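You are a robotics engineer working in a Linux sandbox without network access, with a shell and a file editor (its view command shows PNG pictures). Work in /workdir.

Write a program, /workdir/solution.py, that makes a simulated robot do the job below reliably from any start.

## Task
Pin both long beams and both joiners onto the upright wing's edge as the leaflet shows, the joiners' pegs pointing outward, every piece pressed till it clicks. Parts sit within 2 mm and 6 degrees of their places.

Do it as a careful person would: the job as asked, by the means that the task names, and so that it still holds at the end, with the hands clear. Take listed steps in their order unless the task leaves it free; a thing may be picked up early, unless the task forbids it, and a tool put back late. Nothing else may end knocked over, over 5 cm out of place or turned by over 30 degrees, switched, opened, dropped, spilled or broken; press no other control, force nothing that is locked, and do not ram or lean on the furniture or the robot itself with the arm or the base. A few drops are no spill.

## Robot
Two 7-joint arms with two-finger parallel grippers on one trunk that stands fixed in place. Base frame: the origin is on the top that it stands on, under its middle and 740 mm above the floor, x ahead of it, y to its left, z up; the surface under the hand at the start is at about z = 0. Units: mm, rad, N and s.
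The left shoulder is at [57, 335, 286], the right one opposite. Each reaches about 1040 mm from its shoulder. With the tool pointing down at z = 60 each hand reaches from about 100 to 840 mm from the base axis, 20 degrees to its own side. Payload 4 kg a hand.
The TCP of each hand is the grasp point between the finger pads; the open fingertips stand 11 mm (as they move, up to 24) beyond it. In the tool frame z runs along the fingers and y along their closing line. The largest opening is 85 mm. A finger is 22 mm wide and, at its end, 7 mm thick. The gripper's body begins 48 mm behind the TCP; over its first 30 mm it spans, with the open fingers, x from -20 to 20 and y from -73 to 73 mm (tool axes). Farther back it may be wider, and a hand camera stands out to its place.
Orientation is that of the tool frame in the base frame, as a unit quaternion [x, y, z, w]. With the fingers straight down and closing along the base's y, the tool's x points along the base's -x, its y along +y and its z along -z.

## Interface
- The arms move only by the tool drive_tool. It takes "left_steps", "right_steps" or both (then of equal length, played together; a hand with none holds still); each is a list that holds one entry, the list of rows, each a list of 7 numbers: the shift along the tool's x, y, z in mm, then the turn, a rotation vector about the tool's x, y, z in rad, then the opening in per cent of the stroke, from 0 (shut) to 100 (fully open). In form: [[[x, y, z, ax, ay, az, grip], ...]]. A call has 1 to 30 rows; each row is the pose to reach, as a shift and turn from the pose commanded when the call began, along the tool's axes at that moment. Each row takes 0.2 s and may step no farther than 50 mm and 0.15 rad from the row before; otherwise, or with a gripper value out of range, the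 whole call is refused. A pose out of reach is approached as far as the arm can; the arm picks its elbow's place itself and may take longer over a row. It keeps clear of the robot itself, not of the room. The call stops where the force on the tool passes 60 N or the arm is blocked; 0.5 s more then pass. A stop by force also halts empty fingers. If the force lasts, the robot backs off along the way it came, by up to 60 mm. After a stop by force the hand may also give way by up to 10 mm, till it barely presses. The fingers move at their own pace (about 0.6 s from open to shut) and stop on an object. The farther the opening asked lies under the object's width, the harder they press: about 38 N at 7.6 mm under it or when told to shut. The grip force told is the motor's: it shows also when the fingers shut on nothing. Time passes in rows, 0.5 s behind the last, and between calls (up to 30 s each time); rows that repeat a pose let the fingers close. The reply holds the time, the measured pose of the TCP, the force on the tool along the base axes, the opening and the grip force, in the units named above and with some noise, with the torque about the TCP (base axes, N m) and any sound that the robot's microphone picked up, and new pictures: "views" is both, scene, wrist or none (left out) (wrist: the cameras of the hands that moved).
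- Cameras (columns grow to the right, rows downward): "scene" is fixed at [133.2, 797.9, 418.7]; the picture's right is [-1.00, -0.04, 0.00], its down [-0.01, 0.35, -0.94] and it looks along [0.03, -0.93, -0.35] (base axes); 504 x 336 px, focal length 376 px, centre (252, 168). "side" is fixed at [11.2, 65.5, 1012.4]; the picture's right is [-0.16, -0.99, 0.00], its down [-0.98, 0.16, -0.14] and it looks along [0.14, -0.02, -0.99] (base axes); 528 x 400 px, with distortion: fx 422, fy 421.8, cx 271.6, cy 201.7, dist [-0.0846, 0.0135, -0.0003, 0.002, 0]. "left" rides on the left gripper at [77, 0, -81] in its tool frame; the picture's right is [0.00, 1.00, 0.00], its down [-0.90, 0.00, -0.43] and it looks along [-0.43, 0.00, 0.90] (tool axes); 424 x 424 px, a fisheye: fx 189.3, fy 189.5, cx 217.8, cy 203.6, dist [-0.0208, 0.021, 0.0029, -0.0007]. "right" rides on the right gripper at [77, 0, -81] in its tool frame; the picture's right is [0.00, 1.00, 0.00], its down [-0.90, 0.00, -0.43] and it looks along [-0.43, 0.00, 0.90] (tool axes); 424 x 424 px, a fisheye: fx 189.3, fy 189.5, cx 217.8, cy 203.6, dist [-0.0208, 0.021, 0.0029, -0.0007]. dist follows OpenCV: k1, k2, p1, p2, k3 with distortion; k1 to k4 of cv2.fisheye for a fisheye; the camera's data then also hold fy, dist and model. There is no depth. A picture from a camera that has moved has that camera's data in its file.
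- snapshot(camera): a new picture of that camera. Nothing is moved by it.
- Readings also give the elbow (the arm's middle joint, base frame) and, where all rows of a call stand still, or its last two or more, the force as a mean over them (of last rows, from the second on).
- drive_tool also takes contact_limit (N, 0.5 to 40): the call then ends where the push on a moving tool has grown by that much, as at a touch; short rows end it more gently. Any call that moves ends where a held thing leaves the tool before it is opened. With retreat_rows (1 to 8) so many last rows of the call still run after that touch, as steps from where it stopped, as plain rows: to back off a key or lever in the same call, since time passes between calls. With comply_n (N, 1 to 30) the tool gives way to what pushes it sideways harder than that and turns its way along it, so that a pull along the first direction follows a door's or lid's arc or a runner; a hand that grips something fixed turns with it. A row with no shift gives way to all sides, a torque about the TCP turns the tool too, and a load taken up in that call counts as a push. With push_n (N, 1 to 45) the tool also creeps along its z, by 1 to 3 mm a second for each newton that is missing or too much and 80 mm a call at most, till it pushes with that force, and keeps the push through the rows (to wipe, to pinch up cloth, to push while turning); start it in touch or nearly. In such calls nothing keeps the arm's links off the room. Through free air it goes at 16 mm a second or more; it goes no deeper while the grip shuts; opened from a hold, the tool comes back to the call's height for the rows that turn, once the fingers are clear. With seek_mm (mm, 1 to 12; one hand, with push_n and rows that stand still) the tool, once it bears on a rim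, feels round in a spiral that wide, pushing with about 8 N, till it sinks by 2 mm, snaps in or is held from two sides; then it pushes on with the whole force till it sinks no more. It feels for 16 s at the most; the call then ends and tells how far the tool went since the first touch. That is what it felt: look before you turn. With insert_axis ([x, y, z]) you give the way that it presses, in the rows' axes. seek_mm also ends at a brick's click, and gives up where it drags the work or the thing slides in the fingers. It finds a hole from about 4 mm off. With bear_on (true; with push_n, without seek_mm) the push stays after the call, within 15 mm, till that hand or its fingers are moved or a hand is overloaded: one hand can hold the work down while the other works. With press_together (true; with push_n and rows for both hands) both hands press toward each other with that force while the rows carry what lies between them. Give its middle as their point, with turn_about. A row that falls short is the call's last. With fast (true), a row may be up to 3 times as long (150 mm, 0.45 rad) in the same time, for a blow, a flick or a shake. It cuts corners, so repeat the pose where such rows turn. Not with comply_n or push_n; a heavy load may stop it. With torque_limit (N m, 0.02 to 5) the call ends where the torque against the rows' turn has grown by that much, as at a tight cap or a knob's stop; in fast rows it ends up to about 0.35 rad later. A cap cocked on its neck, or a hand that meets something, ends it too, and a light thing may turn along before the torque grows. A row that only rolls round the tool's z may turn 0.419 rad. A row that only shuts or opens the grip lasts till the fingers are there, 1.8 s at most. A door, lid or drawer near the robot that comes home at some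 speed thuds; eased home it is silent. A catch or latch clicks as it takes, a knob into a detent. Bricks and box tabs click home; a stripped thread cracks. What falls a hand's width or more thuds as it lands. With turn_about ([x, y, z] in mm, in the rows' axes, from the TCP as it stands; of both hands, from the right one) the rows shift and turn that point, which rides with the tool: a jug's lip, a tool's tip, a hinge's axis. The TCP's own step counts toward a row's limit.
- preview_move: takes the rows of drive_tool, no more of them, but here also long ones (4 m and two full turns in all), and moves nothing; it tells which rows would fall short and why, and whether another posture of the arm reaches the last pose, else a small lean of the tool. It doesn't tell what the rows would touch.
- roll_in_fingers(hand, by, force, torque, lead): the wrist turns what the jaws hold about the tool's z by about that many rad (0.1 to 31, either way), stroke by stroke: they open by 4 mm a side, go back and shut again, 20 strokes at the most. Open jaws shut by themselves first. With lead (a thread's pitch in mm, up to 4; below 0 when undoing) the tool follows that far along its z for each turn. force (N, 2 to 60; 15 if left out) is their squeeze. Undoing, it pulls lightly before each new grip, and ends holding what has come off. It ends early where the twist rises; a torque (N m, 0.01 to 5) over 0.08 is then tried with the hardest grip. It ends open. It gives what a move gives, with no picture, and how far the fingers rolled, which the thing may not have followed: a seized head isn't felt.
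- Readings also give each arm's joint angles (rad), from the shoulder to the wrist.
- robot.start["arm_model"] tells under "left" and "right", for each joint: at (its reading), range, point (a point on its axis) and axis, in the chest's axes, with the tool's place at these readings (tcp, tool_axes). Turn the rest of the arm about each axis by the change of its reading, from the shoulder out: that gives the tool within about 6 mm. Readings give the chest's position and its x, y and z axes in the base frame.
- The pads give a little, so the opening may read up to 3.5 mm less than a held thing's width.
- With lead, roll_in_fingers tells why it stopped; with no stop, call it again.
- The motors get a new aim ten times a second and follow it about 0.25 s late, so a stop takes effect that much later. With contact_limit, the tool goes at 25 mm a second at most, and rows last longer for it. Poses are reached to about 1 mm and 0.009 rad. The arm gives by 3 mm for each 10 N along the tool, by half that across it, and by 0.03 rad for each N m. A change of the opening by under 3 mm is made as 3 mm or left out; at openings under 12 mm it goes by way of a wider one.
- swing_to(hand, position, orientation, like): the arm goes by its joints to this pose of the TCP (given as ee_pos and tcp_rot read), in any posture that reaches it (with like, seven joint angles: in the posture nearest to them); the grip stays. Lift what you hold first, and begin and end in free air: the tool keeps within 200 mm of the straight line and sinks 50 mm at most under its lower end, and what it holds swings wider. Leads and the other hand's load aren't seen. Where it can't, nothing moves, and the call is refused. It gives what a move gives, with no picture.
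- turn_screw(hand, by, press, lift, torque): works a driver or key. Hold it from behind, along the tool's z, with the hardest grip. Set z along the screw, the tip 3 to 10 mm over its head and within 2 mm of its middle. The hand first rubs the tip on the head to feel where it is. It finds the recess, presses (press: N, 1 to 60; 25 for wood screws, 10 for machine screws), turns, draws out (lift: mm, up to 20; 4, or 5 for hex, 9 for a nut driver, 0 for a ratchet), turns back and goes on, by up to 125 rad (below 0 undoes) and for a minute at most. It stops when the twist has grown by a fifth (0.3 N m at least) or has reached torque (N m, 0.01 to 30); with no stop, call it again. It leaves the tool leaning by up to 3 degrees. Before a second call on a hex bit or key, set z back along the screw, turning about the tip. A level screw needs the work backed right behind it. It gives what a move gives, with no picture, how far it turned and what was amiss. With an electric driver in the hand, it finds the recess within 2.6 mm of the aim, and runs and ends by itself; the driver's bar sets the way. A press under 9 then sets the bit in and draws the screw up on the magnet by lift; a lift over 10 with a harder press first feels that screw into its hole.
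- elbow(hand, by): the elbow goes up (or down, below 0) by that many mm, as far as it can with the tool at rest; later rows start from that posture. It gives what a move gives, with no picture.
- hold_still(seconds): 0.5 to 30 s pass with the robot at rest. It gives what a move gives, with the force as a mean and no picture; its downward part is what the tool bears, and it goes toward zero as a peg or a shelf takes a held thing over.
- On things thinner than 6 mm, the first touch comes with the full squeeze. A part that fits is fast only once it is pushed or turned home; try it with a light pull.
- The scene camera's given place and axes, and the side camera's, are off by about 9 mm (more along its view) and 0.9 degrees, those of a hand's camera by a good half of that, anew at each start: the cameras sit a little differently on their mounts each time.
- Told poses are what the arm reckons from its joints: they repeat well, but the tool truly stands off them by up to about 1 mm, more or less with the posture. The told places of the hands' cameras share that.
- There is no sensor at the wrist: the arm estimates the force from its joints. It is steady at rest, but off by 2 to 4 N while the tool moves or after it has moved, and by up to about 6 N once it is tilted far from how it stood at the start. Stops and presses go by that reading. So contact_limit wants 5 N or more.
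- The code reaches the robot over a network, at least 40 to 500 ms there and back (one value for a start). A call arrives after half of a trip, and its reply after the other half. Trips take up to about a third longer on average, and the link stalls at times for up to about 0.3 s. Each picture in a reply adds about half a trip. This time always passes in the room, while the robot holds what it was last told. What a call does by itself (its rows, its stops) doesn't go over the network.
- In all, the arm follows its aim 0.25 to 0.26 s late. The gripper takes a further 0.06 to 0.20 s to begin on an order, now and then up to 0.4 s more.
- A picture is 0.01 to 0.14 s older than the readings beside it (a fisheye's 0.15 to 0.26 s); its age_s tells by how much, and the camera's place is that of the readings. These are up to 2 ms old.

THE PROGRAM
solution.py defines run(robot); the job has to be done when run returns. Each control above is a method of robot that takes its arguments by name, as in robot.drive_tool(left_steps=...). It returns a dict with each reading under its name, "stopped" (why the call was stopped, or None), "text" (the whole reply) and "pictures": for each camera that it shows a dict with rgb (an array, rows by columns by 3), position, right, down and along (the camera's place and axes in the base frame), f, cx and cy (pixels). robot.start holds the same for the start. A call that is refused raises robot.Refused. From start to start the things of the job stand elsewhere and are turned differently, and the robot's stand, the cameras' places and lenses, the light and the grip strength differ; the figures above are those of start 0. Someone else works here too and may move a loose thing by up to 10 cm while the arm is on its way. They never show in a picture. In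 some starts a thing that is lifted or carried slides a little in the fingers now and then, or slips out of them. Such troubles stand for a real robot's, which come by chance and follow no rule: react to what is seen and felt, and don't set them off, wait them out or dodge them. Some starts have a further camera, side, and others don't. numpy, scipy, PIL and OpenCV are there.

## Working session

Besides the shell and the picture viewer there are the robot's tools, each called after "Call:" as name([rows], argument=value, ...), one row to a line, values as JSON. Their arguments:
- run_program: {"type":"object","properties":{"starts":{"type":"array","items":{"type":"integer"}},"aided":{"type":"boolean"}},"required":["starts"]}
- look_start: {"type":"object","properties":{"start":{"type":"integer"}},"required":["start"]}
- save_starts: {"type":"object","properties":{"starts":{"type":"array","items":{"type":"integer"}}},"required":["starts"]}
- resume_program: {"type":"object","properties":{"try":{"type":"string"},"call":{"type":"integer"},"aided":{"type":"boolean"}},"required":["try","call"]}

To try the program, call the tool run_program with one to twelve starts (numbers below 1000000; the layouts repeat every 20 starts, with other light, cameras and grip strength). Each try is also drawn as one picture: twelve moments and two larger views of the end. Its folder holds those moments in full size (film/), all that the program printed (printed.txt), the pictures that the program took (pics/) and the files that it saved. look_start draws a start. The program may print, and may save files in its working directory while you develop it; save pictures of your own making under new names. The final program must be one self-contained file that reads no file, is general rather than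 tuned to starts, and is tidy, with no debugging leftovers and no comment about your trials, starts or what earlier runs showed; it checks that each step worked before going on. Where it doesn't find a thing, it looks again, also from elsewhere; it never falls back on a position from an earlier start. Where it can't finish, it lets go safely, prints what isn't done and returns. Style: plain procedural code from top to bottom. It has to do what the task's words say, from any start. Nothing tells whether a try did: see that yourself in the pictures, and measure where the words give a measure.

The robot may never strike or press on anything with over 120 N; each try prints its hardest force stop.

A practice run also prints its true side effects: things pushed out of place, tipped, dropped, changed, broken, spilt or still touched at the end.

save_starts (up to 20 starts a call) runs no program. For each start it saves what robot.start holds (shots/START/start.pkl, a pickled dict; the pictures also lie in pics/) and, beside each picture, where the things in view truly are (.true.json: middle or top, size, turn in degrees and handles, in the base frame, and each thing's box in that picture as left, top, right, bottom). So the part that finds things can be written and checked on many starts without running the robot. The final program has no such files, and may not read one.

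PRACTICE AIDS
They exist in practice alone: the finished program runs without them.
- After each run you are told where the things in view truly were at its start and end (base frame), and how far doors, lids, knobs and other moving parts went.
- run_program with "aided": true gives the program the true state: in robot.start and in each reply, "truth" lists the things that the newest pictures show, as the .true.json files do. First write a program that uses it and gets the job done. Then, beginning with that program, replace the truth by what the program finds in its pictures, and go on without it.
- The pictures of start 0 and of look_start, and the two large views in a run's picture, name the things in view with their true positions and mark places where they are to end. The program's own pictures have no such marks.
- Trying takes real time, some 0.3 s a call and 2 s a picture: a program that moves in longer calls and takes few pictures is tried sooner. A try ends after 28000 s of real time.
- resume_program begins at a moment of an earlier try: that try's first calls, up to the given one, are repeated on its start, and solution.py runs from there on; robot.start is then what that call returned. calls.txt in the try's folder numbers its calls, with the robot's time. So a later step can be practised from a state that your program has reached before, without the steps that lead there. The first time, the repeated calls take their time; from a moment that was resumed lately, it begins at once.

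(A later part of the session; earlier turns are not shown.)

```bash
cd /workdir; python3 -c "
import json,glob,pickle
for i in range(20):
    T={}
    for f in sorted(glob.glob(f'shots/{i}/pics/*.true.json')):
        for t in json.load(open(f))['things']:
            T[(t['name'],tuple(t['centre']))]=t
    s=pickle.load(open(f'shots/{i}/start.pkl','rb'))
    print('---',i,s['left_ee_pos'],s['left_tcp_rot'],s['right_ee_pos'],s['right_tcp_rot'],s['chest position'],s['chest axes'][0],list(s['pictures']), s['pictures']['scene']['position'], s['pictures'].get('side',{}).get('position'))
    for k,t in T.items(): print('  ',t['name'],t['centre'],t['size'],t['yaw'],t['tilt'],t['foot_top_z'])
"
```

```text
--- 0 [397.0, 232.1, 341.7] [-0.001, 1.0, 0.0, 0.0] [371.9, -59.6, 319.2] [-0.001, 1.0, 0.0, 0.0] [-0.0, -0.0, 285.7] [1.0, 0.0004, 0.0] ['scene', 'right', 'left', 'side'] [133.2 797.9 418.7] [  11.2   65.5 1012.4]
   long pin [204.0, 258.0, 8.0] [6.0, 6.0, 24.0] -167.0 93 [3.0, 13.0]
   long pin [282.0, 265.0, 3.0] [6.0, 6.0, 24.0] 53.0 93 [-2.0, 7.0]
   short pin [167.0, 239.0, 8.0] [6.0, 6.0, 16.0] 142.0 84 [3.0, 13.0]
   short pin [208.0, 314.0, 3.0] [6.0, 6.0, 16.0] -134.0 96 [-2.0, 9.0]
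   long beam [227.0, -260.0, 16.0] [119.0, 7.0, 8.0] -90.0 0 [12.0, 20.0]
   long beam [267.0, -260.0, 16.0] [119.0, 7.0, 8.0] -90.0 0 [12.0, 20.0]
   joiner [190.0, -226.0, 16.0] [16.0, 7.0, 8.0] -90.0 0 [12.0, 20.0]
   joiner [190.0, -296.0, 16.0] [16.0, 7.0, 8.0] -90.0 0 [12.0, 20.0]
   wing leaflet [485.0, -117.0, 133.0] [420.0, 193.0, 265.0] -104.0 0 [0.0, 265.0]
   upright wing [200.0, -10.0, 58.0] [183.0, 8.0, 88.0] -90.0 0 [14.0, 102.0]
   slotted holder [200.0, -10.0, 19.0] [232.0, 76.0, 38.0] -90.0 0 [0.0, 38.0]
   pin tray [210.0, 221.0, 10.0] [170.0, 120.0, 19.0] -81.0 0 [0.0, 19.0]
   beam tray [230.0, -260.0, 7.0] [190.0, 150.0, 14.0] -90.0 0 [0.0, 14.0]
--- 1 [428.2, 166.3, 363.7] [0.0, 1.0, 0.001, -0.001] [420.9, -185.4, 350.5] [-0.001, 1.0, 0.001, 0.0] [0.0, 0.0, 285.9] [1.0, 0.0004, 0.0] ['scene', 'right', 'left', 'side'] [570.7 695.2 478. ] [  -7.   -22.5 1018. ]
   long pin [210.0, 135.0, 3.0] [6.0, 6.0, 24.0] -106.0 93 [-2.0, 8.0]
   long pin [266.0, 277.0, 8.0] [6.0, 6.0, 24.0] 49.0 93 [3.0, 12.0]
   short pin [141.0, 212.0, 3.0] [6.0, 6.0, 16.0] -73.0 96 [-2.0, 8.0]
   long beam [226.0, -271.0, 16.0] [119.0, 7.0, 8.0] -97.0 0 [12.0, 20.0]
   long beam [266.0, -275.0, 16.0] [119.0, 7.0, 8.0] -97.0 0 [12.0, 20.0]
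   joiner [193.0, -233.0, 16.0] [16.0, 7.0, 8.0] -96.0 0 [12.0, 20.0]
   joiner [186.0, -303.0, 16.0] [16.0, 7.0, 8.0] -96.0 0 [12.0, 20.0]
   wing leaflet [490.0, 32.0, 133.0] [420.0, 193.0, 265.0] -73.0 0 [0.0, 265.0]
   beam tray [229.0, -271.0, 7.0] [190.0, 150.0, 14.0] -96.0 0 [0.0, 14.0]
   upright wing [200.0, -10.0, 58.0] [183.0, 8.0, 88.0] -90.0 0 [14.0, 102.0]
   pin tray [220.0, 230.0, 10.0] [170.0, 120.0, 19.0] -90.0 0 [0.0, 19.0]
   slotted holder [200.0, -10.0, 19.0] [232.0, 76.0, 38.0] -90.0 0 [0.0, 38.0]
--- 2 [430.1, 162.6, 296.0] [-0.001, 1.0, -0.001, -0.001] [432.1, -156.9, 289.5] [-0.001, 1.0, 0.0, 0.0] [0.0, 0.1, 285.7] [1.0, 0.0004, 0.0] ['scene', 'right', 'left', 'side'] [190.9 772.7 413.1] [-107.3  -43.7  987.6]
   long pin [234.0, 75.0, 3.0] [6.0, 6.0, 24.0] -52.0 93 [-2.0, 7.0]
   long pin [268.0, 208.0, 8.0] [6.0, 6.0, 24.0] 30.0 93 [3.0, 13.0]
   short pin [184.0, 294.0, 3.0] [6.0, 6.0, 16.0] 4.0 96 [-2.0, 8.0]
   short pin [230.0, 216.0, 8.0] [6.0, 6.0, 16.0] 25.0 96 [3.0, 13.0]
   short pin [254.0, 249.0, 8.0] [6.0, 6.0, 16.0] 103.0 96 [3.0, 13.0]
   short pin [162.0, 88.0, 3.0] [6.0, 6.0, 16.0] 138.0 84 [-2.0, 8.0]
   long beam [227.0, -310.0, 16.0] [119.0, 7.0, 8.0] -90.0 0 [12.0, 20.0]
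   long beam [267.0, -310.0, 16.0] [119.0, 7.0, 8.0] -90.0 0 [12.0, 20.0]
   joiner [190.0, -276.0, 16.0] [16.0, 7.0, 8.0] -90.0 0 [12.0, 20.0]
   joiner [190.0, -346.0, 16.0] [16.0, 7.0, 8.0] -90.0 0 [12.0, 20.0]
   wing leaflet [462.0, -38.0, 133.0] [420.0, 193.0, 265.0] -83.0 0 [0.0, 265.0]
   upright wing [200.0, -60.0, 58.0] [183.0, 8.0, 88.0] -90.0 0 [14.0, 102.0]
   pin tray [220.0, 180.0, 10.0] [170.0, 120.0, 19.0] -90.0 0 [0.0, 19.0]
   slotted holder [200.0, -60.0, 19.0] [232.0, 76.0, 38.0] -90.0 0 [0.0, 38.0]
   beam tray [230.0, -310.0, 7.0] [190.0, 150.0, 14.0] -90.0 0 [0.0, 14.0]
--- 3 [358.3, 115.0, 370.4] [-0.001, 1.0, 0.0, 0.0] [493.2, -228.9, 317.3] [0.0, 1.0, 0.0, 0.0] [0.0, -0.1, 285.9] [1.0, 0.0004, 0.0] ['scene', 'right', 'left', 'side'] [220.7 719.8 362. ] [  21.2 -204.8  971.8]
   long pin [248.0, 108.0, 8.0] [6.0, 6.0, 24.0] -67.0 93 [3.0, 12.0]
   long pin [223.0, 205.0, 8.0] [6.0, 6.0, 24.0] -21.0 93 [3.0, 12.0]
   short pin [206.0, 228.0, 3.0] [6.0, 6.0, 16.0] 143.0 96 [-2.0, 8.0]
   short pin [273.0, 121.0, 8.0] [6.0, 6.0, 16.0] -18.0 84 [3.0, 13.0]
   short pin [223.0, 108.0, 8.0] [6.0, 6.0, 16.0] 68.0 96 [3.0, 13.0]
   short pin [317.0, 149.0, 8.0] [6.0, 6.0, 16.0] -92.0 84 [3.0, 13.0]
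   long beam [275.0, -307.0, 16.0] [119.0, 7.0, 8.0] -93.0 0 [12.0, 20.0]
   long beam [315.0, -309.0, 16.0] [119.0, 7.0, 8.0] -93.0 0 [12.0, 20.0]
   joiner [240.0, -271.0, 16.0] [16.0, 7.0, 8.0] -93.0 0 [12.0, 20.0]
   joiner [237.0, -341.0, 16.0] [16.0, 7.0, 8.0] -93.0 0 [12.0, 20.0]
   wing leaflet [534.0, 0.0, 133.0] [420.0, 193.0, 265.0] -73.0 0 [0.0, 265.0]
   upright wing [250.0, -60.0, 58.0] [183.0, 8.0, 88.0] -90.0 0 [14.0, 102.0]
   pin tray [270.0, 180.0, 10.0] [170.0, 120.0, 19.0] -90.0 0 [0.0, 19.0]
   beam tray [279.0, -307.0, 7.0] [190.0, 150.0, 14.0] -93.0 0 [0.0, 14.0]
   slotted holder [250.0, -60.0, 19.0] [232.0, 76.0, 38.0] -90.0 0 [0.0, 38.0]
--- 4 [393.2, 488.2, 372.6] [0.0, 1.0, 0.0, 0.0] [376.0, -6.0, 377.5] [0.0, 1.0, 0.0, 0.0] [-0.1, -0.0, 285.8] [1.0, 0.0, 0.0] ['scene', 'right', 'left', 'side'] [386.3 828.9 684.6] [  11.7  150.9 1027.8]
   long pin [310.0, 265.0, 8.0] [6.0, 6.0, 24.0] 7.0 93 [3.0, 13.0]
   long pin [225.0, 359.0, 8.0] [6.0, 6.0, 24.0] -50.0 93 [3.0, 12.0]
   long beam [276.0, -160.0, 16.0] [119.0, 7.0, 8.0] -90.0 0 [12.0, 20.0]
   long beam [316.0, -160.0, 16.0] [119.0, 7.0, 8.0] -90.0 0 [12.0, 20.0]
   joiner [240.0, -126.0, 16.0] [16.0, 7.0, 8.0] -90.0 0 [12.0, 20.0]
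   joiner [240.0, -196.0, 16.0] [16.0, 7.0, 8.0] -90.0 0 [12.0, 20.0]
   wing leaflet [561.0, 43.0, 133.0] [420.0, 193.0, 265.0] -79.0 0 [0.0, 265.0]
   upright wing [250.0, 90.0, 58.0] [183.0, 8.0, 88.0] -90.0 0 [14.0, 102.0]
   slotted holder [250.0, 90.0, 19.0] [232.0, 76.0, 38.0] -90.0 0 [0.0, 38.0]
   beam tray [280.0, -160.0, 7.0] [190.0, 150.0, 14.0] -90.0 0 [0.0, 14.0]
   pin tray [262.0, 326.0, 10.0] [170.0, 120.0, 19.0] -93.0 0 [0.0, 19.0]
--- 5 [432.3, 155.7, 290.8] [-0.001, 1.0, 0.0, -0.001] [488.4, -240.5, 303.6] [0.001, 1.0, 0.0, 0.002] [-0.1, -0.1, 285.9] [1.0, 0.0004, 0.0] ['scene', 'right', 'left', 'side'] [367.7 698.2 511.4] [ -51.1  -91.6 1008.5]
   long pin [149.0, 219.0, 3.0] [6.0, 6.0, 24.0] 166.0 93 [-2.0, 7.0]
   long pin [265.0, 202.0, 8.0] [6.0, 6.0, 24.0] 3.0 93 [3.0, 12.0]
   short pin [178.0, 243.0, 8.0] [6.0, 6.0, 16.0] -176.0 96 [3.0, 13.0]
   short pin [298.0, 187.0, 3.0] [6.0, 6.0, 16.0] -112.0 96 [-2.0, 8.0]
   short pin [149.0, 141.0, 3.0] [6.0, 6.0, 16.0] 180.0 84 [-2.0, 8.0]
   short pin [152.0, 270.0, 3.0] [6.0, 6.0, 16.0] 69.0 84 [-2.0, 8.0]
   long beam [224.0, -339.0, 16.0] [119.0, 7.0, 8.0] -100.0 0 [12.0, 20.0]
   long beam [264.0, -346.0, 16.0] [119.0, 7.0, 8.0] -100.0 0 [12.0, 20.0]
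   joiner [194.0, -300.0, 16.0] [16.0, 7.0, 8.0] -99.0 0 [12.0, 20.0]
   joiner [182.0, -369.0, 16.0] [16.0, 7.0, 8.0] -99.0 0 [12.0, 20.0]
   wing leaflet [527.0, -59.0, 133.0] [420.0, 193.0, 265.0] -88.0 0 [0.0, 265.0]
   pin tray [221.0, 193.0, 10.0] [170.0, 120.0, 19.0] -91.0 0 [0.0, 19.0]
   upright wing [200.0, -60.0, 58.0] [183.0, 8.0, 88.0] -90.0 0 [14.0, 102.0]
   beam tray [228.0, -340.0, 7.0] [190.0, 150.0, 14.0] -99.0 0 [0.0, 14.0]
   slotted holder [200.0, -60.0, 19.0] [232.0, 76.0, 38.0] -90.0 0 [0.0, 38.0]
--- 6 [426.0, 337.1, 321.5] [-0.002, 1.0, -0.001, -0.001] [367.7, -77.3, 380.9] [-0.001, 1.0, 0.0, -0.001] [0.1, -0.0, 285.8] [1.0, 0.0004, 0.0] ['scene', 'right', 'left', 'side'] [321.  675.9 778.3] [ -29.8   88.1 1013.3]
   long pin [364.0, 314.0, 3.0] [6.0, 6.0, 24.0] 156.0 93 [-2.0, 7.0]
   long pin [222.0, 184.0, 3.0] [6.0, 6.0, 24.0] -79.0 93 [-2.0, 7.0]
   long beam [277.0, -210.0, 16.0] [119.0, 7.0, 8.0] -90.0 0 [12.0, 20.0]
   long beam [317.0, -210.0, 16.0] [119.0, 7.0, 8.0] -90.0 0 [12.0, 20.0]
   joiner [240.0, -176.0, 16.0] [16.0, 7.0, 8.0] -90.0 0 [12.0, 20.0]
   joiner [240.0, -246.0, 16.0] [16.0, 7.0, 8.0] -90.0 0 [12.0, 20.0]
   wing leaflet [547.0, -11.0, 133.0] [420.0, 193.0, 265.0] -86.0 0 [0.0, 265.0]
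   pin tray [270.0, 280.0, 10.0] [170.0, 120.0, 19.0] -90.0 0 [0.0, 19.0]
   upright wing [250.0, 40.0, 58.0] [183.0, 8.0, 88.0] -90.0 0 [14.0, 102.0]
   slotted holder [250.0, 40.0, 19.0] [232.0, 76.0, 38.0] -90.0 0 [0.0, 38.0]
   beam tray [280.0, -210.0, 7.0] [190.0, 150.0, 14.0] -90.0 0 [0.0, 14.0]
--- 7 [403.9, 447.2, 397.7] [-0.001, 1.0, 0.0, 0.0] [459.9, 15.7, 362.9] [0.0, 1.0, 0.0, 0.0] [-0.1, -0.3, 285.8] [1.0, 0.0004, 0.0] ['scene', 'right', 'left', 'side'] [226.7 949.8 429. ] [ -75.   127.4 1049.5]
   long pin [265.0, 322.0, 8.0] [6.0, 6.0, 24.0] -25.0 93 [3.0, 12.0]
   long pin [260.0, 276.0, 8.0] [6.0, 6.0, 24.0] 108.0 93 [3.0, 12.0]
   short pin [152.0, 361.0, 3.0] [6.0, 6.0, 16.0] -68.0 96 [-2.0, 8.0]
   long beam [227.0, -210.0, 16.0] [119.0, 7.0, 8.0] -90.0 0 [12.0, 20.0]
   long beam [267.0, -210.0, 16.0] [119.0, 7.0, 8.0] -90.0 0 [12.0, 20.0]
   joiner [190.0, -176.0, 16.0] [16.0, 7.0, 8.0] -90.0 0 [12.0, 20.0]
   joiner [190.0, -246.0, 16.0] [16.0, 7.0, 8.0] -90.0 0 [12.0, 20.0]
   wing leaflet [516.0, 39.0, 133.0] [420.0, 193.0, 265.0] -85.0 0 [0.0, 265.0]
   upright wing [200.0, 40.0, 58.0] [183.0, 8.0, 88.0] -90.0 0 [14.0, 102.0]
   slotted holder [200.0, 40.0, 19.0] [232.0, 76.0, 38.0] -90.0 0 [0.0, 38.0]
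--- 8 [440.0, 319.7, 351.7] [-0.001, 1.0, 0.0, 0.001] [372.9, -50.7, 392.9] [0.0, 1.0, 0.001, -0.001] [-0.0, -0.1, 285.7] [1.0, 0.0004, 0.0] ['scene', 'right', 'left', 'side'] [275.7 768.6 597.4] [  21.7   90.4 1008.7]
   long pin [273.0, 269.0, 8.0] [6.0, 6.0, 24.0] 106.0 93 [3.0, 12.0]
   long pin [318.0, 343.0, 10.0] [6.0, 6.0, 24.0] -125.0 103 [3.0, 17.0]
   short pin [177.0, 153.0, 3.0] [6.0, 6.0, 16.0] -153.0 96 [-2.0, 8.0]
   long beam [277.0, -210.0, 16.0] [119.0, 7.0, 8.0] -90.0 0 [12.0, 20.0]
   long beam [317.0, -210.0, 16.0] [119.0, 7.0, 8.0] -90.0 0 [12.0, 20.0]
   joiner [240.0, -176.0, 16.0] [16.0, 7.0, 8.0] -90.0 0 [12.0, 20.0]
   joiner [240.0, -246.0, 16.0] [16.0, 7.0, 8.0] -90.0 0 [12.0, 20.0]
   wing leaflet [509.0, 165.0, 133.0] [420.0, 193.0, 265.0] -88.0 0 [0.0, 265.0]
   upright wing [250.0, 40.0, 58.0] [183.0, 8.0, 88.0] -90.0 0 [14.0, 102.0]
   pin tray [275.0, 283.0, 10.0] [170.0, 120.0, 19.0] -82.0 0 [0.0, 19.0]
   slotted holder [250.0, 40.0, 19.0] [232.0, 76.0, 38.0] -90.0 0 [0.0, 38.0]
   beam tray [280.0, -210.0, 7.0] [190.0, 150.0, 14.0] -90.0 0 [0.0, 14.0]
--- 9 [497.6, 217.5, 299.4] [-0.001, 1.0, -0.002, -0.001] [358.5, -114.5, 362.5] [0.0, 1.0, 0.001, 0.0] [-0.2, -0.1, 285.8] [1.0, 0.0004, 0.0] ['scene', 'right', 'left', 'side'] [ 78.2 751.8 460.9] [   3.6  -34.  1007.6]
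   long pin [289.0, 287.0, 3.0] [6.0, 6.0, 24.0] 52.0 93 [-2.0, 7.0]
   long pin [203.0, 274.0, 3.0] [6.0, 6.0, 24.0] 146.0 93 [-2.0, 7.0]
   short pin [222.0, 219.0, 8.0] [6.0, 6.0, 16.0] -110.0 84 [3.0, 13.0]
   short pin [245.0, 89.0, 3.0] [6.0, 6.0, 16.0] 133.0 84 [-2.0, 8.0]
   short pin [273.0, 241.0, 8.0] [6.0, 6.0, 16.0] 138.0 84 [3.0, 13.0]
   long beam [277.0, -310.0, 16.0] [119.0, 7.0, 8.0] -90.0 0 [12.0, 20.0]
   long beam [317.0, -310.0, 16.0] [119.0, 7.0, 8.0] -90.0 0 [12.0, 20.0]
   joiner [240.0, -276.0, 16.0] [16.0, 7.0, 8.0] -90.0 0 [12.0, 20.0]
   wing leaflet [515.0, -104.0, 133.0] [420.0, 193.0, 265.0] -101.0 0 [0.0, 265.0]
   upright wing [250.0, -60.0, 58.0] [183.0, 8.0, 88.0] -90.0 0 [14.0, 102.0]
   slotted holder [250.0, -60.0, 19.0] [232.0, 76.0, 38.0] -90.0 0 [0.0, 38.0]
   pin tray [270.0, 180.0, 10.0] [170.0, 120.0, 19.0] -90.0 0 [0.0, 19.0]
   beam tray [280.0, -310.0, 7.0] [190.0, 150.0, 14.0] -90.0 0 [0.0, 14.0]
--- 10 [471.9, 351.1, 346.6] [0.001, 1.0, 0.001, 0.0] [372.3, -53.2, 396.0] [0.0, 1.0, -0.001, 0.0] [-0.3, -0.1, 285.7] [1.0, 0.0, 0.0] ['scene', 'right', 'left', 'side'] [306.1 532.7 916.2] [ -37.5   38.7 1043.5]
   long pin [181.0, 281.0, 8.0] [6.0, 6.0, 24.0] 180.0 93 [3.0, 13.0]
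   long pin [148.0, 309.0, 3.0] [6.0, 6.0, 24.0] 169.0 93 [-2.0, 8.0]
   long beam [226.0, -210.0, 16.0] [119.0, 7.0, 8.0] -90.0 0 [12.0, 20.0]
   long beam [266.0, -210.0, 16.0] [119.0, 7.0, 8.0] -90.0 0 [12.0, 20.0]
   joiner [190.0, -176.0, 16.0] [16.0, 7.0, 8.0] -90.0 0 [12.0, 20.0]
   joiner [190.0, -246.0, 16.0] [16.0, 7.0, 8.0] -90.0 0 [12.0, 20.0]
   wing leaflet [487.0, 94.0, 133.0] [420.0, 193.0, 265.0] -73.0 0 [0.0, 265.0]
   upright wing [200.0, 40.0, 58.0] [183.0, 8.0, 88.0] -90.0 0 [14.0, 102.0]
   slotted holder [200.0, 40.0, 19.0] [232.0, 76.0, 38.0] -90.0 0 [0.0, 38.0]
   pin tray [223.0, 270.0, 10.0] [170.0, 120.0, 19.0] -92.0 0 [0.0, 19.0]
   beam tray [230.0, -210.0, 7.0] [190.0, 150.0, 14.0] -90.0 0 [0.0, 14.0]
--- 11 [443.2, 123.4, 314.4] [-0.001, 1.0, 0.0, 0.0] [371.7, -271.0, 327.8] [0.0, 1.0, 0.0, 0.001] [0.0, -0.0, 285.7] [1.0, 0.0004, 0.0] ['scene', 'right', 'left', 'side'] [372.4 630.8 643.6] [ -97.3  -72.3 1005.1]
   long pin [134.0, 194.0, 3.0] [6.0, 6.0, 24.0] 47.0 93 [-2.0, 7.0]
   long pin [283.0, 199.0, 3.0] [6.0, 6.0, 24.0] -168.0 93 [-2.0, 7.0]
   short pin [167.0, 121.0, 12.0] [6.0, 6.0, 16.0] 51.0 83 [7.0, 17.0]
   long beam [227.0, -360.0, 16.0] [119.0, 7.0, 8.0] -90.0 0 [12.0, 20.0]
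   long beam [267.0, -360.0, 16.0] [119.0, 7.0, 8.0] -90.0 0 [12.0, 20.0]
   joiner [190.0, -326.0, 16.0] [16.0, 7.0, 8.0] -90.0 0 [12.0, 20.0]
   joiner [190.0, -396.0, 16.0] [16.0, 7.0, 8.0] -90.0 0 [12.0, 20.0]
   wing leaflet [480.0, -106.0, 133.0] [420.0, 193.0, 265.0] -105.0 0 [0.0, 265.0]
   upright wing [200.0, -110.0, 58.0] [183.0, 8.0, 88.0] -90.0 0 [14.0, 102.0]
   beam tray [230.0, -360.0, 7.0] [190.0, 150.0, 14.0] -90.0 0 [0.0, 14.0]
   pin tray [225.0, 132.0, 10.0] [170.0, 120.0, 19.0] -84.0 0 [0.0, 19.0]
   slotted holder [200.0, -110.0, 19.0] [232.0, 76.0, 38.0] -90.0 0 [0.0, 38.0]
--- 12 [446.4, 107.6, 321.8] [0.0, 1.0, 0.0, 0.0] [326.8, -186.8, 394.8] [-0.001, 1.0, 0.0, 0.0] [-0.1, 0.0, 285.8] [1.0, 0.0004, 0.0] ['scene', 'right', 'left', 'side'] [414.7 464.7 832.9] [ 43.  741.1 408.1]
   long pin [312.0, 132.0, 8.0] [6.0, 6.0, 24.0] 120.0 93 [3.0, 13.0]
   long pin [342.0, 152.0, 3.0] [6.0, 6.0, 24.0] 9.0 93 [-2.0, 7.0]
   short pin [208.0, 91.0, 3.0] [6.0, 6.0, 16.0] 37.0 96 [-2.0, 8.0]
   short pin [258.0, 97.0, 12.0] [6.0, 6.0, 16.0] 113.0 84 [7.0, 17.0]
   short pin [274.0, 256.0, 8.0] [6.0, 6.0, 16.0] -93.0 96 [3.0, 13.0]
   short pin [226.0, 193.0, 8.0] [6.0, 6.0, 16.0] -158.0 84 [3.0, 13.0]
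   long beam [283.0, -335.0, 16.0] [119.0, 7.0, 8.0] -107.0 0 [12.0, 20.0]
   long beam [321.0, -346.0, 16.0] [119.0, 7.0, 8.0] -107.0 0 [12.0, 20.0]
   joiner [257.0, -292.0, 16.0] [16.0, 7.0, 8.0] -106.0 0 [12.0, 20.0]
   joiner [237.0, -360.0, 16.0] [16.0, 7.0, 8.0] -106.0 0 [12.0, 20.0]
   wing leaflet [544.0, -83.0, 133.0] [420.0, 193.0, 265.0] -94.0 0 [0.0, 265.0]
   upright wing [250.0, -60.0, 58.0] [183.0, 8.0, 88.0] -90.0 0 [14.0, 102.0]
   pin tray [270.0, 180.0, 10.0] [170.0, 120.0, 19.0] -90.0 0 [0.0, 19.0]
   slotted holder [250.0, -60.0, 19.0] [232.0, 76.0, 38.0] -90.0 0 [0.0, 38.0]
   beam tray [286.0, -336.0, 7.0] [190.0, 150.0, 14.0] -106.0 0 [0.0, 14.0]
--- 13 [358.4, 115.6, 376.0] [0.0, 1.0, -0.001, 0.0] [499.4, -214.0, 300.7] [0.0, 1.0, 0.0, 0.001] [-0.1, -0.0, 285.8] [1.0, 0.0004, 0.0] ['scene', 'right', 'left', 'side'] [ 218.6 1099.4  513.7] [-184.2  313.   836.4]
   long pin [213.0, 144.0, 10.0] [6.0, 6.0, 24.0] 52.0 102 [3.0, 16.0]
   long pin [282.0, 266.0, 10.0] [6.0, 6.0, 24.0] -61.0 103 [3.0, 17.0]
   short pin [218.0, 255.0, 12.0] [6.0, 6.0, 16.0] 5.0 80 [7.0, 17.0]
   short pin [194.0, 230.0, 3.0] [6.0, 6.0, 16.0] -70.0 84 [-2.0, 8.0]
   short pin [230.0, 226.0, 8.0] [6.0, 6.0, 16.0] 121.0 84 [3.0, 13.0]
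   long beam [277.0, -310.0, 16.0] [119.0, 7.0, 8.0] -90.0 0 [12.0, 20.0]
   long beam [317.0, -310.0, 16.0] [119.0, 7.0, 8.0] -90.0 0 [12.0, 20.0]
   joiner [240.0, -276.0, 16.0] [16.0, 7.0, 8.0] -90.0 0 [12.0, 20.0]
   joiner [240.0, -346.0, 16.0] [16.0, 7.0, 8.0] -90.0 0 [12.0, 20.0]
   wing leaflet [521.0, -189.0, 133.0] [420.0, 193.0, 265.0] -85.0 0 [0.0, 265.0]
   upright wing [250.0, -60.0, 58.0] [183.0, 8.0, 88.0] -90.0 0 [14.0, 102.0]
   beam tray [280.0, -310.0, 7.0] [190.0, 150.0, 14.0] -90.0 0 [0.0, 14.0]
   pin tray [269.0, 191.0, 10.0] [170.0, 120.0, 19.0] -97.0 0 [0.0, 19.0]
   slotted holder [250.0, -60.0, 19.0] [232.0, 76.0, 38.0] -90.0 0 [0.0, 38.0]
--- 14 [440.1, 132.1, 304.6] [0.0, 1.0, 0.0, 0.0] [484.0, -311.2, 307.2] [0.0, 1.0, 0.0, 0.0] [-0.1, 0.1, 285.8] [1.0, 0.0004, 0.0] ['scene', 'right', 'left', 'side'] [289.3 531.  808.6] [  28.8  -60.4 1010.2]
   long pin [347.0, 101.0, 3.0] [6.0, 6.0, 24.0] 107.0 93 [-2.0, 7.0]
   long pin [264.0, 235.0, 8.0] [6.0, 6.0, 24.0] -119.0 93 [3.0, 12.0]
   short pin [291.0, 289.0, 3.0] [6.0, 6.0, 16.0] 21.0 84 [-2.0, 8.0]
   short pin [236.0, 176.0, 8.0] [6.0, 6.0, 16.0] -23.0 84 [3.0, 13.0]
   short pin [240.0, 90.0, 3.0] [6.0, 6.0, 16.0] 59.0 84 [-2.0, 8.0]
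   short pin [272.0, 185.0, 8.0] [6.0, 6.0, 16.0] -36.0 84 [3.0, 13.0]
   long beam [277.0, -310.0, 16.0] [119.0, 7.0, 8.0] -90.0 0 [12.0, 20.0]
   long beam [317.0, -310.0, 16.0] [119.0, 7.0, 8.0] -90.0 0 [12.0, 20.0]
   joiner [240.0, -276.0, 16.0] [16.0, 7.0, 8.0] -90.0 0 [12.0, 20.0]
   joiner [240.0, -346.0, 16.0] [16.0, 7.0, 8.0] -90.0 0 [12.0, 20.0]
   wing leaflet [519.0, -61.0, 133.0] [420.0, 193.0, 265.0] -88.0 0 [0.0, 265.0]
   pin tray [270.0, 180.0, 10.0] [170.0, 120.0, 19.0] -90.0 0 [0.0, 19.0]
   upright wing [250.0, -60.0, 58.0] [183.0, 8.0, 88.0] -90.0 0 [14.0, 102.0]
   beam tray [280.0, -310.0, 7.0] [190.0, 150.0, 14.0] -90.0 0 [0.0, 14.0]
   slotted holder [250.0, -60.0, 19.0] [232.0, 76.0, 38.0] -90.0 0 [0.0, 38.0]
--- 15 [360.7, 284.9, 382.2] [0.0, 1.0, 0.001, 0.001] [371.9, -57.9, 315.2] [0.0, 1.0, 0.0, 0.0] [-0.2, 0.1, 285.8] [1.0, 0.0, 0.0] ['scene', 'right', 'left', 'side'] [ 31.8 133.8 991.3] [553.3 760.3 394.3]
   long pin [253.0, 227.0, 8.0] [6.0, 6.0, 24.0] -3.0 93 [3.0, 13.0]
   long pin [221.0, 306.0, 8.0] [6.0, 6.0, 24.0] 1.0 93 [3.0, 13.0]
   short pin [349.0, 197.0, 3.0] [6.0, 6.0, 16.0] -141.0 84 [-2.0, 8.0]
   short pin [321.0, 343.0, 8.0] [6.0, 6.0, 16.0] 20.0 96 [3.0, 13.0]
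   short pin [306.0, 221.0, 8.0] [6.0, 6.0, 16.0] -89.0 96 [3.0, 13.0]
   long beam [276.0, -210.0, 16.0] [119.0, 7.0, 8.0] -90.0 0 [12.0, 20.0]
   long beam [316.0, -210.0, 16.0] [119.0, 7.0, 8.0] -90.0 0 [12.0, 20.0]
   wing leaflet [538.0, -50.0, 133.0] [420.0, 193.0, 265.0] -93.0 0 [0.0, 265.0]
   upright wing [250.0, 40.0, 58.0] [183.0, 8.0, 88.0] -90.0 0 [14.0, 102.0]
   slotted holder [250.0, 40.0, 19.0] [232.0, 76.0, 38.0] -90.0 0 [0.0, 38.0]
   beam tray [280.0, -210.0, 7.0] [190.0, 150.0, 14.0] -90.0 0 [0.0, 14.0]
   pin tray [269.0, 277.0, 10.0] [170.0, 120.0, 19.0] -95.0 0 [0.0, 19.0]
--- 16 [463.7, 283.5, 346.0] [0.0, 1.0, 0.0, 0.001] [433.5, -152.9, 298.0] [-0.001, 1.0, 0.0, 0.0] [-0.0, -0.0, 285.9] [1.0, 0.0004, 0.0] ['scene', 'right', 'left', 'side'] [410.4 788.4 412.2] [ -92.8  -28.3 1007.5]
   long pin [295.0, 236.0, 3.0] [6.0, 6.0, 24.0] 28.0 93 [-2.0, 7.0]
   long pin [261.0, 262.0, 8.0] [6.0, 6.0, 24.0] -21.0 93 [3.0, 12.0]
   short pin [257.0, 231.0, 8.0] [6.0, 6.0, 16.0] 35.0 84 [3.0, 13.0]
   short pin [151.0, 142.0, 3.0] [6.0, 6.0, 16.0] -68.0 96 [-2.0, 8.0]
   short pin [249.0, 161.0, 8.0] [6.0, 6.0, 16.0] -82.0 84 [3.0, 13.0]
   short pin [300.0, 180.0, 3.0] [6.0, 6.0, 16.0] 109.0 84 [-2.0, 8.0]
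   long beam [227.0, -260.0, 16.0] [119.0, 7.0, 8.0] -90.0 0 [12.0, 20.0]
   long beam [267.0, -260.0, 16.0] [119.0, 7.0, 8.0] -90.0 0 [12.0, 20.0]
   joiner [190.0, -226.0, 16.0] [16.0, 7.0, 8.0] -90.0 0 [12.0, 20.0]
   joiner [190.0, -296.0, 16.0] [16.0, 7.0, 8.0] -90.0 0 [12.0, 20.0]
   wing leaflet [460.0, -129.0, 133.0] [420.0, 193.0, 265.0] -81.0 0 [0.0, 265.0]
   upright wing [200.0, -10.0, 58.0] [183.0, 8.0, 88.0] -90.0 0 [14.0, 102.0]
   beam tray [230.0, -260.0, 7.0] [190.0, 150.0, 14.0] -90.0 0 [0.0, 14.0]
   slotted holder [200.0, -10.0, 19.0] [232.0, 76.0, 38.0] -90.0 0 [0.0, 38.0]
   pin tray [220.0, 230.0, 10.0] [170.0, 120.0, 19.0] -90.0 0 [0.0, 19.0]
--- 17 [405.7, 215.6, 362.6] [0.001, 1.0, 0.001, -0.002] [439.3, -137.0, 344.5] [0.001, 1.0, 0.0, 0.0] [0.0, -0.1, 286.0] [1.0, 0.0, 0.0] ['scene', 'right', 'left', 'side'] [ 179.1 -729.4  623.1] [272.  716.8 623. ]
   long pin [226.0, 257.0, 8.0] [6.0, 6.0, 24.0] 156.0 93 [3.0, 12.0]
   long pin [196.0, 231.0, 3.0] [6.0, 6.0, 24.0] 133.0 93 [-2.0, 7.0]
   short pin [200.0, 329.0, 3.0] [6.0, 6.0, 16.0] 60.0 84 [-2.0, 8.0]
   short pin [311.0, 279.0, 8.0] [6.0, 6.0, 16.0] -34.0 84 [3.0, 13.0]
   short pin [232.0, 293.0, 8.0] [6.0, 6.0, 16.0] 22.0 84 [3.0, 13.0]
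   long beam [277.0, -279.0, 16.0] [119.0, 7.0, 8.0] -98.0 0 [12.0, 20.0]
   long beam [317.0, -284.0, 16.0] [119.0, 7.0, 8.0] -98.0 0 [12.0, 20.0]
   joiner [245.0, -241.0, 16.0] [16.0, 7.0, 8.0] -97.0 0 [12.0, 20.0]
   joiner [236.0, -310.0, 16.0] [16.0, 7.0, 8.0] -97.0 0 [12.0, 20.0]
   wing leaflet [524.0, 103.0, 133.0] [420.0, 193.0, 265.0] -73.0 0 [0.0, 265.0]
   upright wing [250.0, -10.0, 58.0] [183.0, 8.0, 88.0] -90.0 0 [14.0, 102.0]
   pin tray [270.0, 230.0, 10.0] [170.0, 120.0, 19.0] -90.0 0 [0.0, 19.0]
   slotted holder [250.0, -10.0, 19.0] [232.0, 76.0, 38.0] -90.0 0 [0.0, 38.0]
   beam tray [281.0, -279.0, 7.0] [190.0, 150.0, 14.0] -97.0 0 [0.0, 14.0]
--- 18 [458.4, -35.0, 377.4] [0.0, 1.0, 0.0, 0.0] [325.9, -324.1, 375.7] [0.0, 1.0, -0.001, 0.0] [0.0, 0.1, 285.9] [1.0, 0.0004, 0.0] ['scene', 'right', 'left', 'side'] [548.1 616.6 396.3] [-220.1  445.1  659. ]
   long pin [179.0, 97.0, 8.0] [6.0, 6.0, 24.0] 48.0 93 [3.0, 13.0]
   long pin [190.0, 210.0, 8.0] [6.0, 6.0, 24.0] -57.0 93 [3.0, 13.0]
   short pin [185.0, 136.0, 8.0] [6.0, 6.0, 16.0] -64.0 96 [3.0, 13.0]
   short pin [243.0, 59.0, 3.0] [6.0, 6.0, 16.0] -91.0 96 [-2.0, 8.0]
   long beam [227.0, -360.0, 16.0] [119.0, 7.0, 8.0] -90.0 0 [12.0, 20.0]
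   long beam [267.0, -360.0, 16.0] [119.0, 7.0, 8.0] -90.0 0 [12.0, 20.0]
   joiner [190.0, -326.0, 16.0] [16.0, 7.0, 8.0] -90.0 0 [12.0, 20.0]
   joiner [190.0, -396.0, 16.0] [16.0, 7.0, 8.0] -90.0 0 [12.0, 20.0]
   wing leaflet [474.0, -177.0, 133.0] [420.0, 193.0, 265.0] -77.0 0 [0.0, 265.0]
   beam tray [230.0, -360.0, 7.0] [190.0, 150.0, 14.0] -90.0 0 [0.0, 14.0]
   upright wing [200.0, -110.0, 58.0] [183.0, 8.0, 88.0] -90.0 0 [14.0, 102.0]
   slotted holder [200.0, -110.0, 19.0] [232.0, 76.0, 38.0] -90.0 0 [0.0, 38.0]
--- 19 [428.2, 166.5, 332.0] [0.0, 1.0, 0.0, 0.0] [421.0, -185.5, 320.9] [0.0, 1.0, 0.0, 0.0] [-0.1, -0.0, 285.8] [1.0, 0.0, 0.0] ['scene', 'right', 'left', 'side'] [319.9 608.2 671. ] [-10.7  18.8 981.9]
   long pin [275.0, 122.0, 8.0] [6.0, 6.0, 24.0] -66.0 93 [3.0, 12.0]
   long beam [276.0, -310.0, 16.0] [119.0, 7.0, 8.0] -90.0 0 [12.0, 20.0]
   long beam [316.0, -310.0, 16.0] [119.0, 7.0, 8.0] -90.0 0 [12.0, 20.0]
   joiner [240.0, -276.0, 16.0] [16.0, 7.0, 8.0] -90.0 0 [12.0, 20.0]
   joiner [240.0, -346.0, 16.0] [16.0, 7.0, 8.0] -90.0 0 [12.0, 20.0]
   wing leaflet [542.0, -35.0, 133.0] [420.0, 193.0, 265.0] -79.0 0 [0.0, 265.0]
   upright wing [250.0, -60.0, 58.0] [183.0, 8.0, 88.0] -90.0 0 [14.0, 102.0]
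   pin tray [270.0, 180.0, 10.0] [170.0, 120.0, 19.0] -90.0 0 [0.0, 19.0]
   beam tray [280.0, -310.0, 7.0] [190.0, 150.0, 14.0] -90.0 0 [0.0, 14.0]
   slotted holder [250.0, -60.0, 19.0] [232.0, 76.0, 38.0] -90.0 0 [0.0, 38.0]
```

```bash
cd /workdir; mkdir -p tmp; python3 -c "
import pickle,cv2,numpy as np
def sheet(cam,ids,name,sc=1.0,cols=4):
    ims=[]
    for i in ids:
        s=pickle.load(open(f'shots/{i}/start.pkl','rb'))
        im=s['pictures'][cam]['rgb'][:,:,::-1].copy()
        im=cv2.resize(im,None,fx=sc,fy=sc,interpolation=cv2.INTER_CUBIC)
        cv2.putText(im,str(i),(5,20),0,0.7,(0,255,255),2)
        ims.append(im)
    h=max(i.shape[0] for i in ims);w=max(i.shape[1] for i in ims)
    ims=[cv2.copyMakeBorder(i,0,h-i.shape[0],0,w-i.shape[1],0) for i in ims]
    rows=[np.hstack(ims[k:k+cols]) for k in range(0,len(ims),cols)]
    cv2.imwrite(name,np.vstack(rows))
sheet('right',range(12),'tmp/a.png')
sheet('scene',range(12),'tmp/b.png',cols=3)
"
```

```text
(no output)
```

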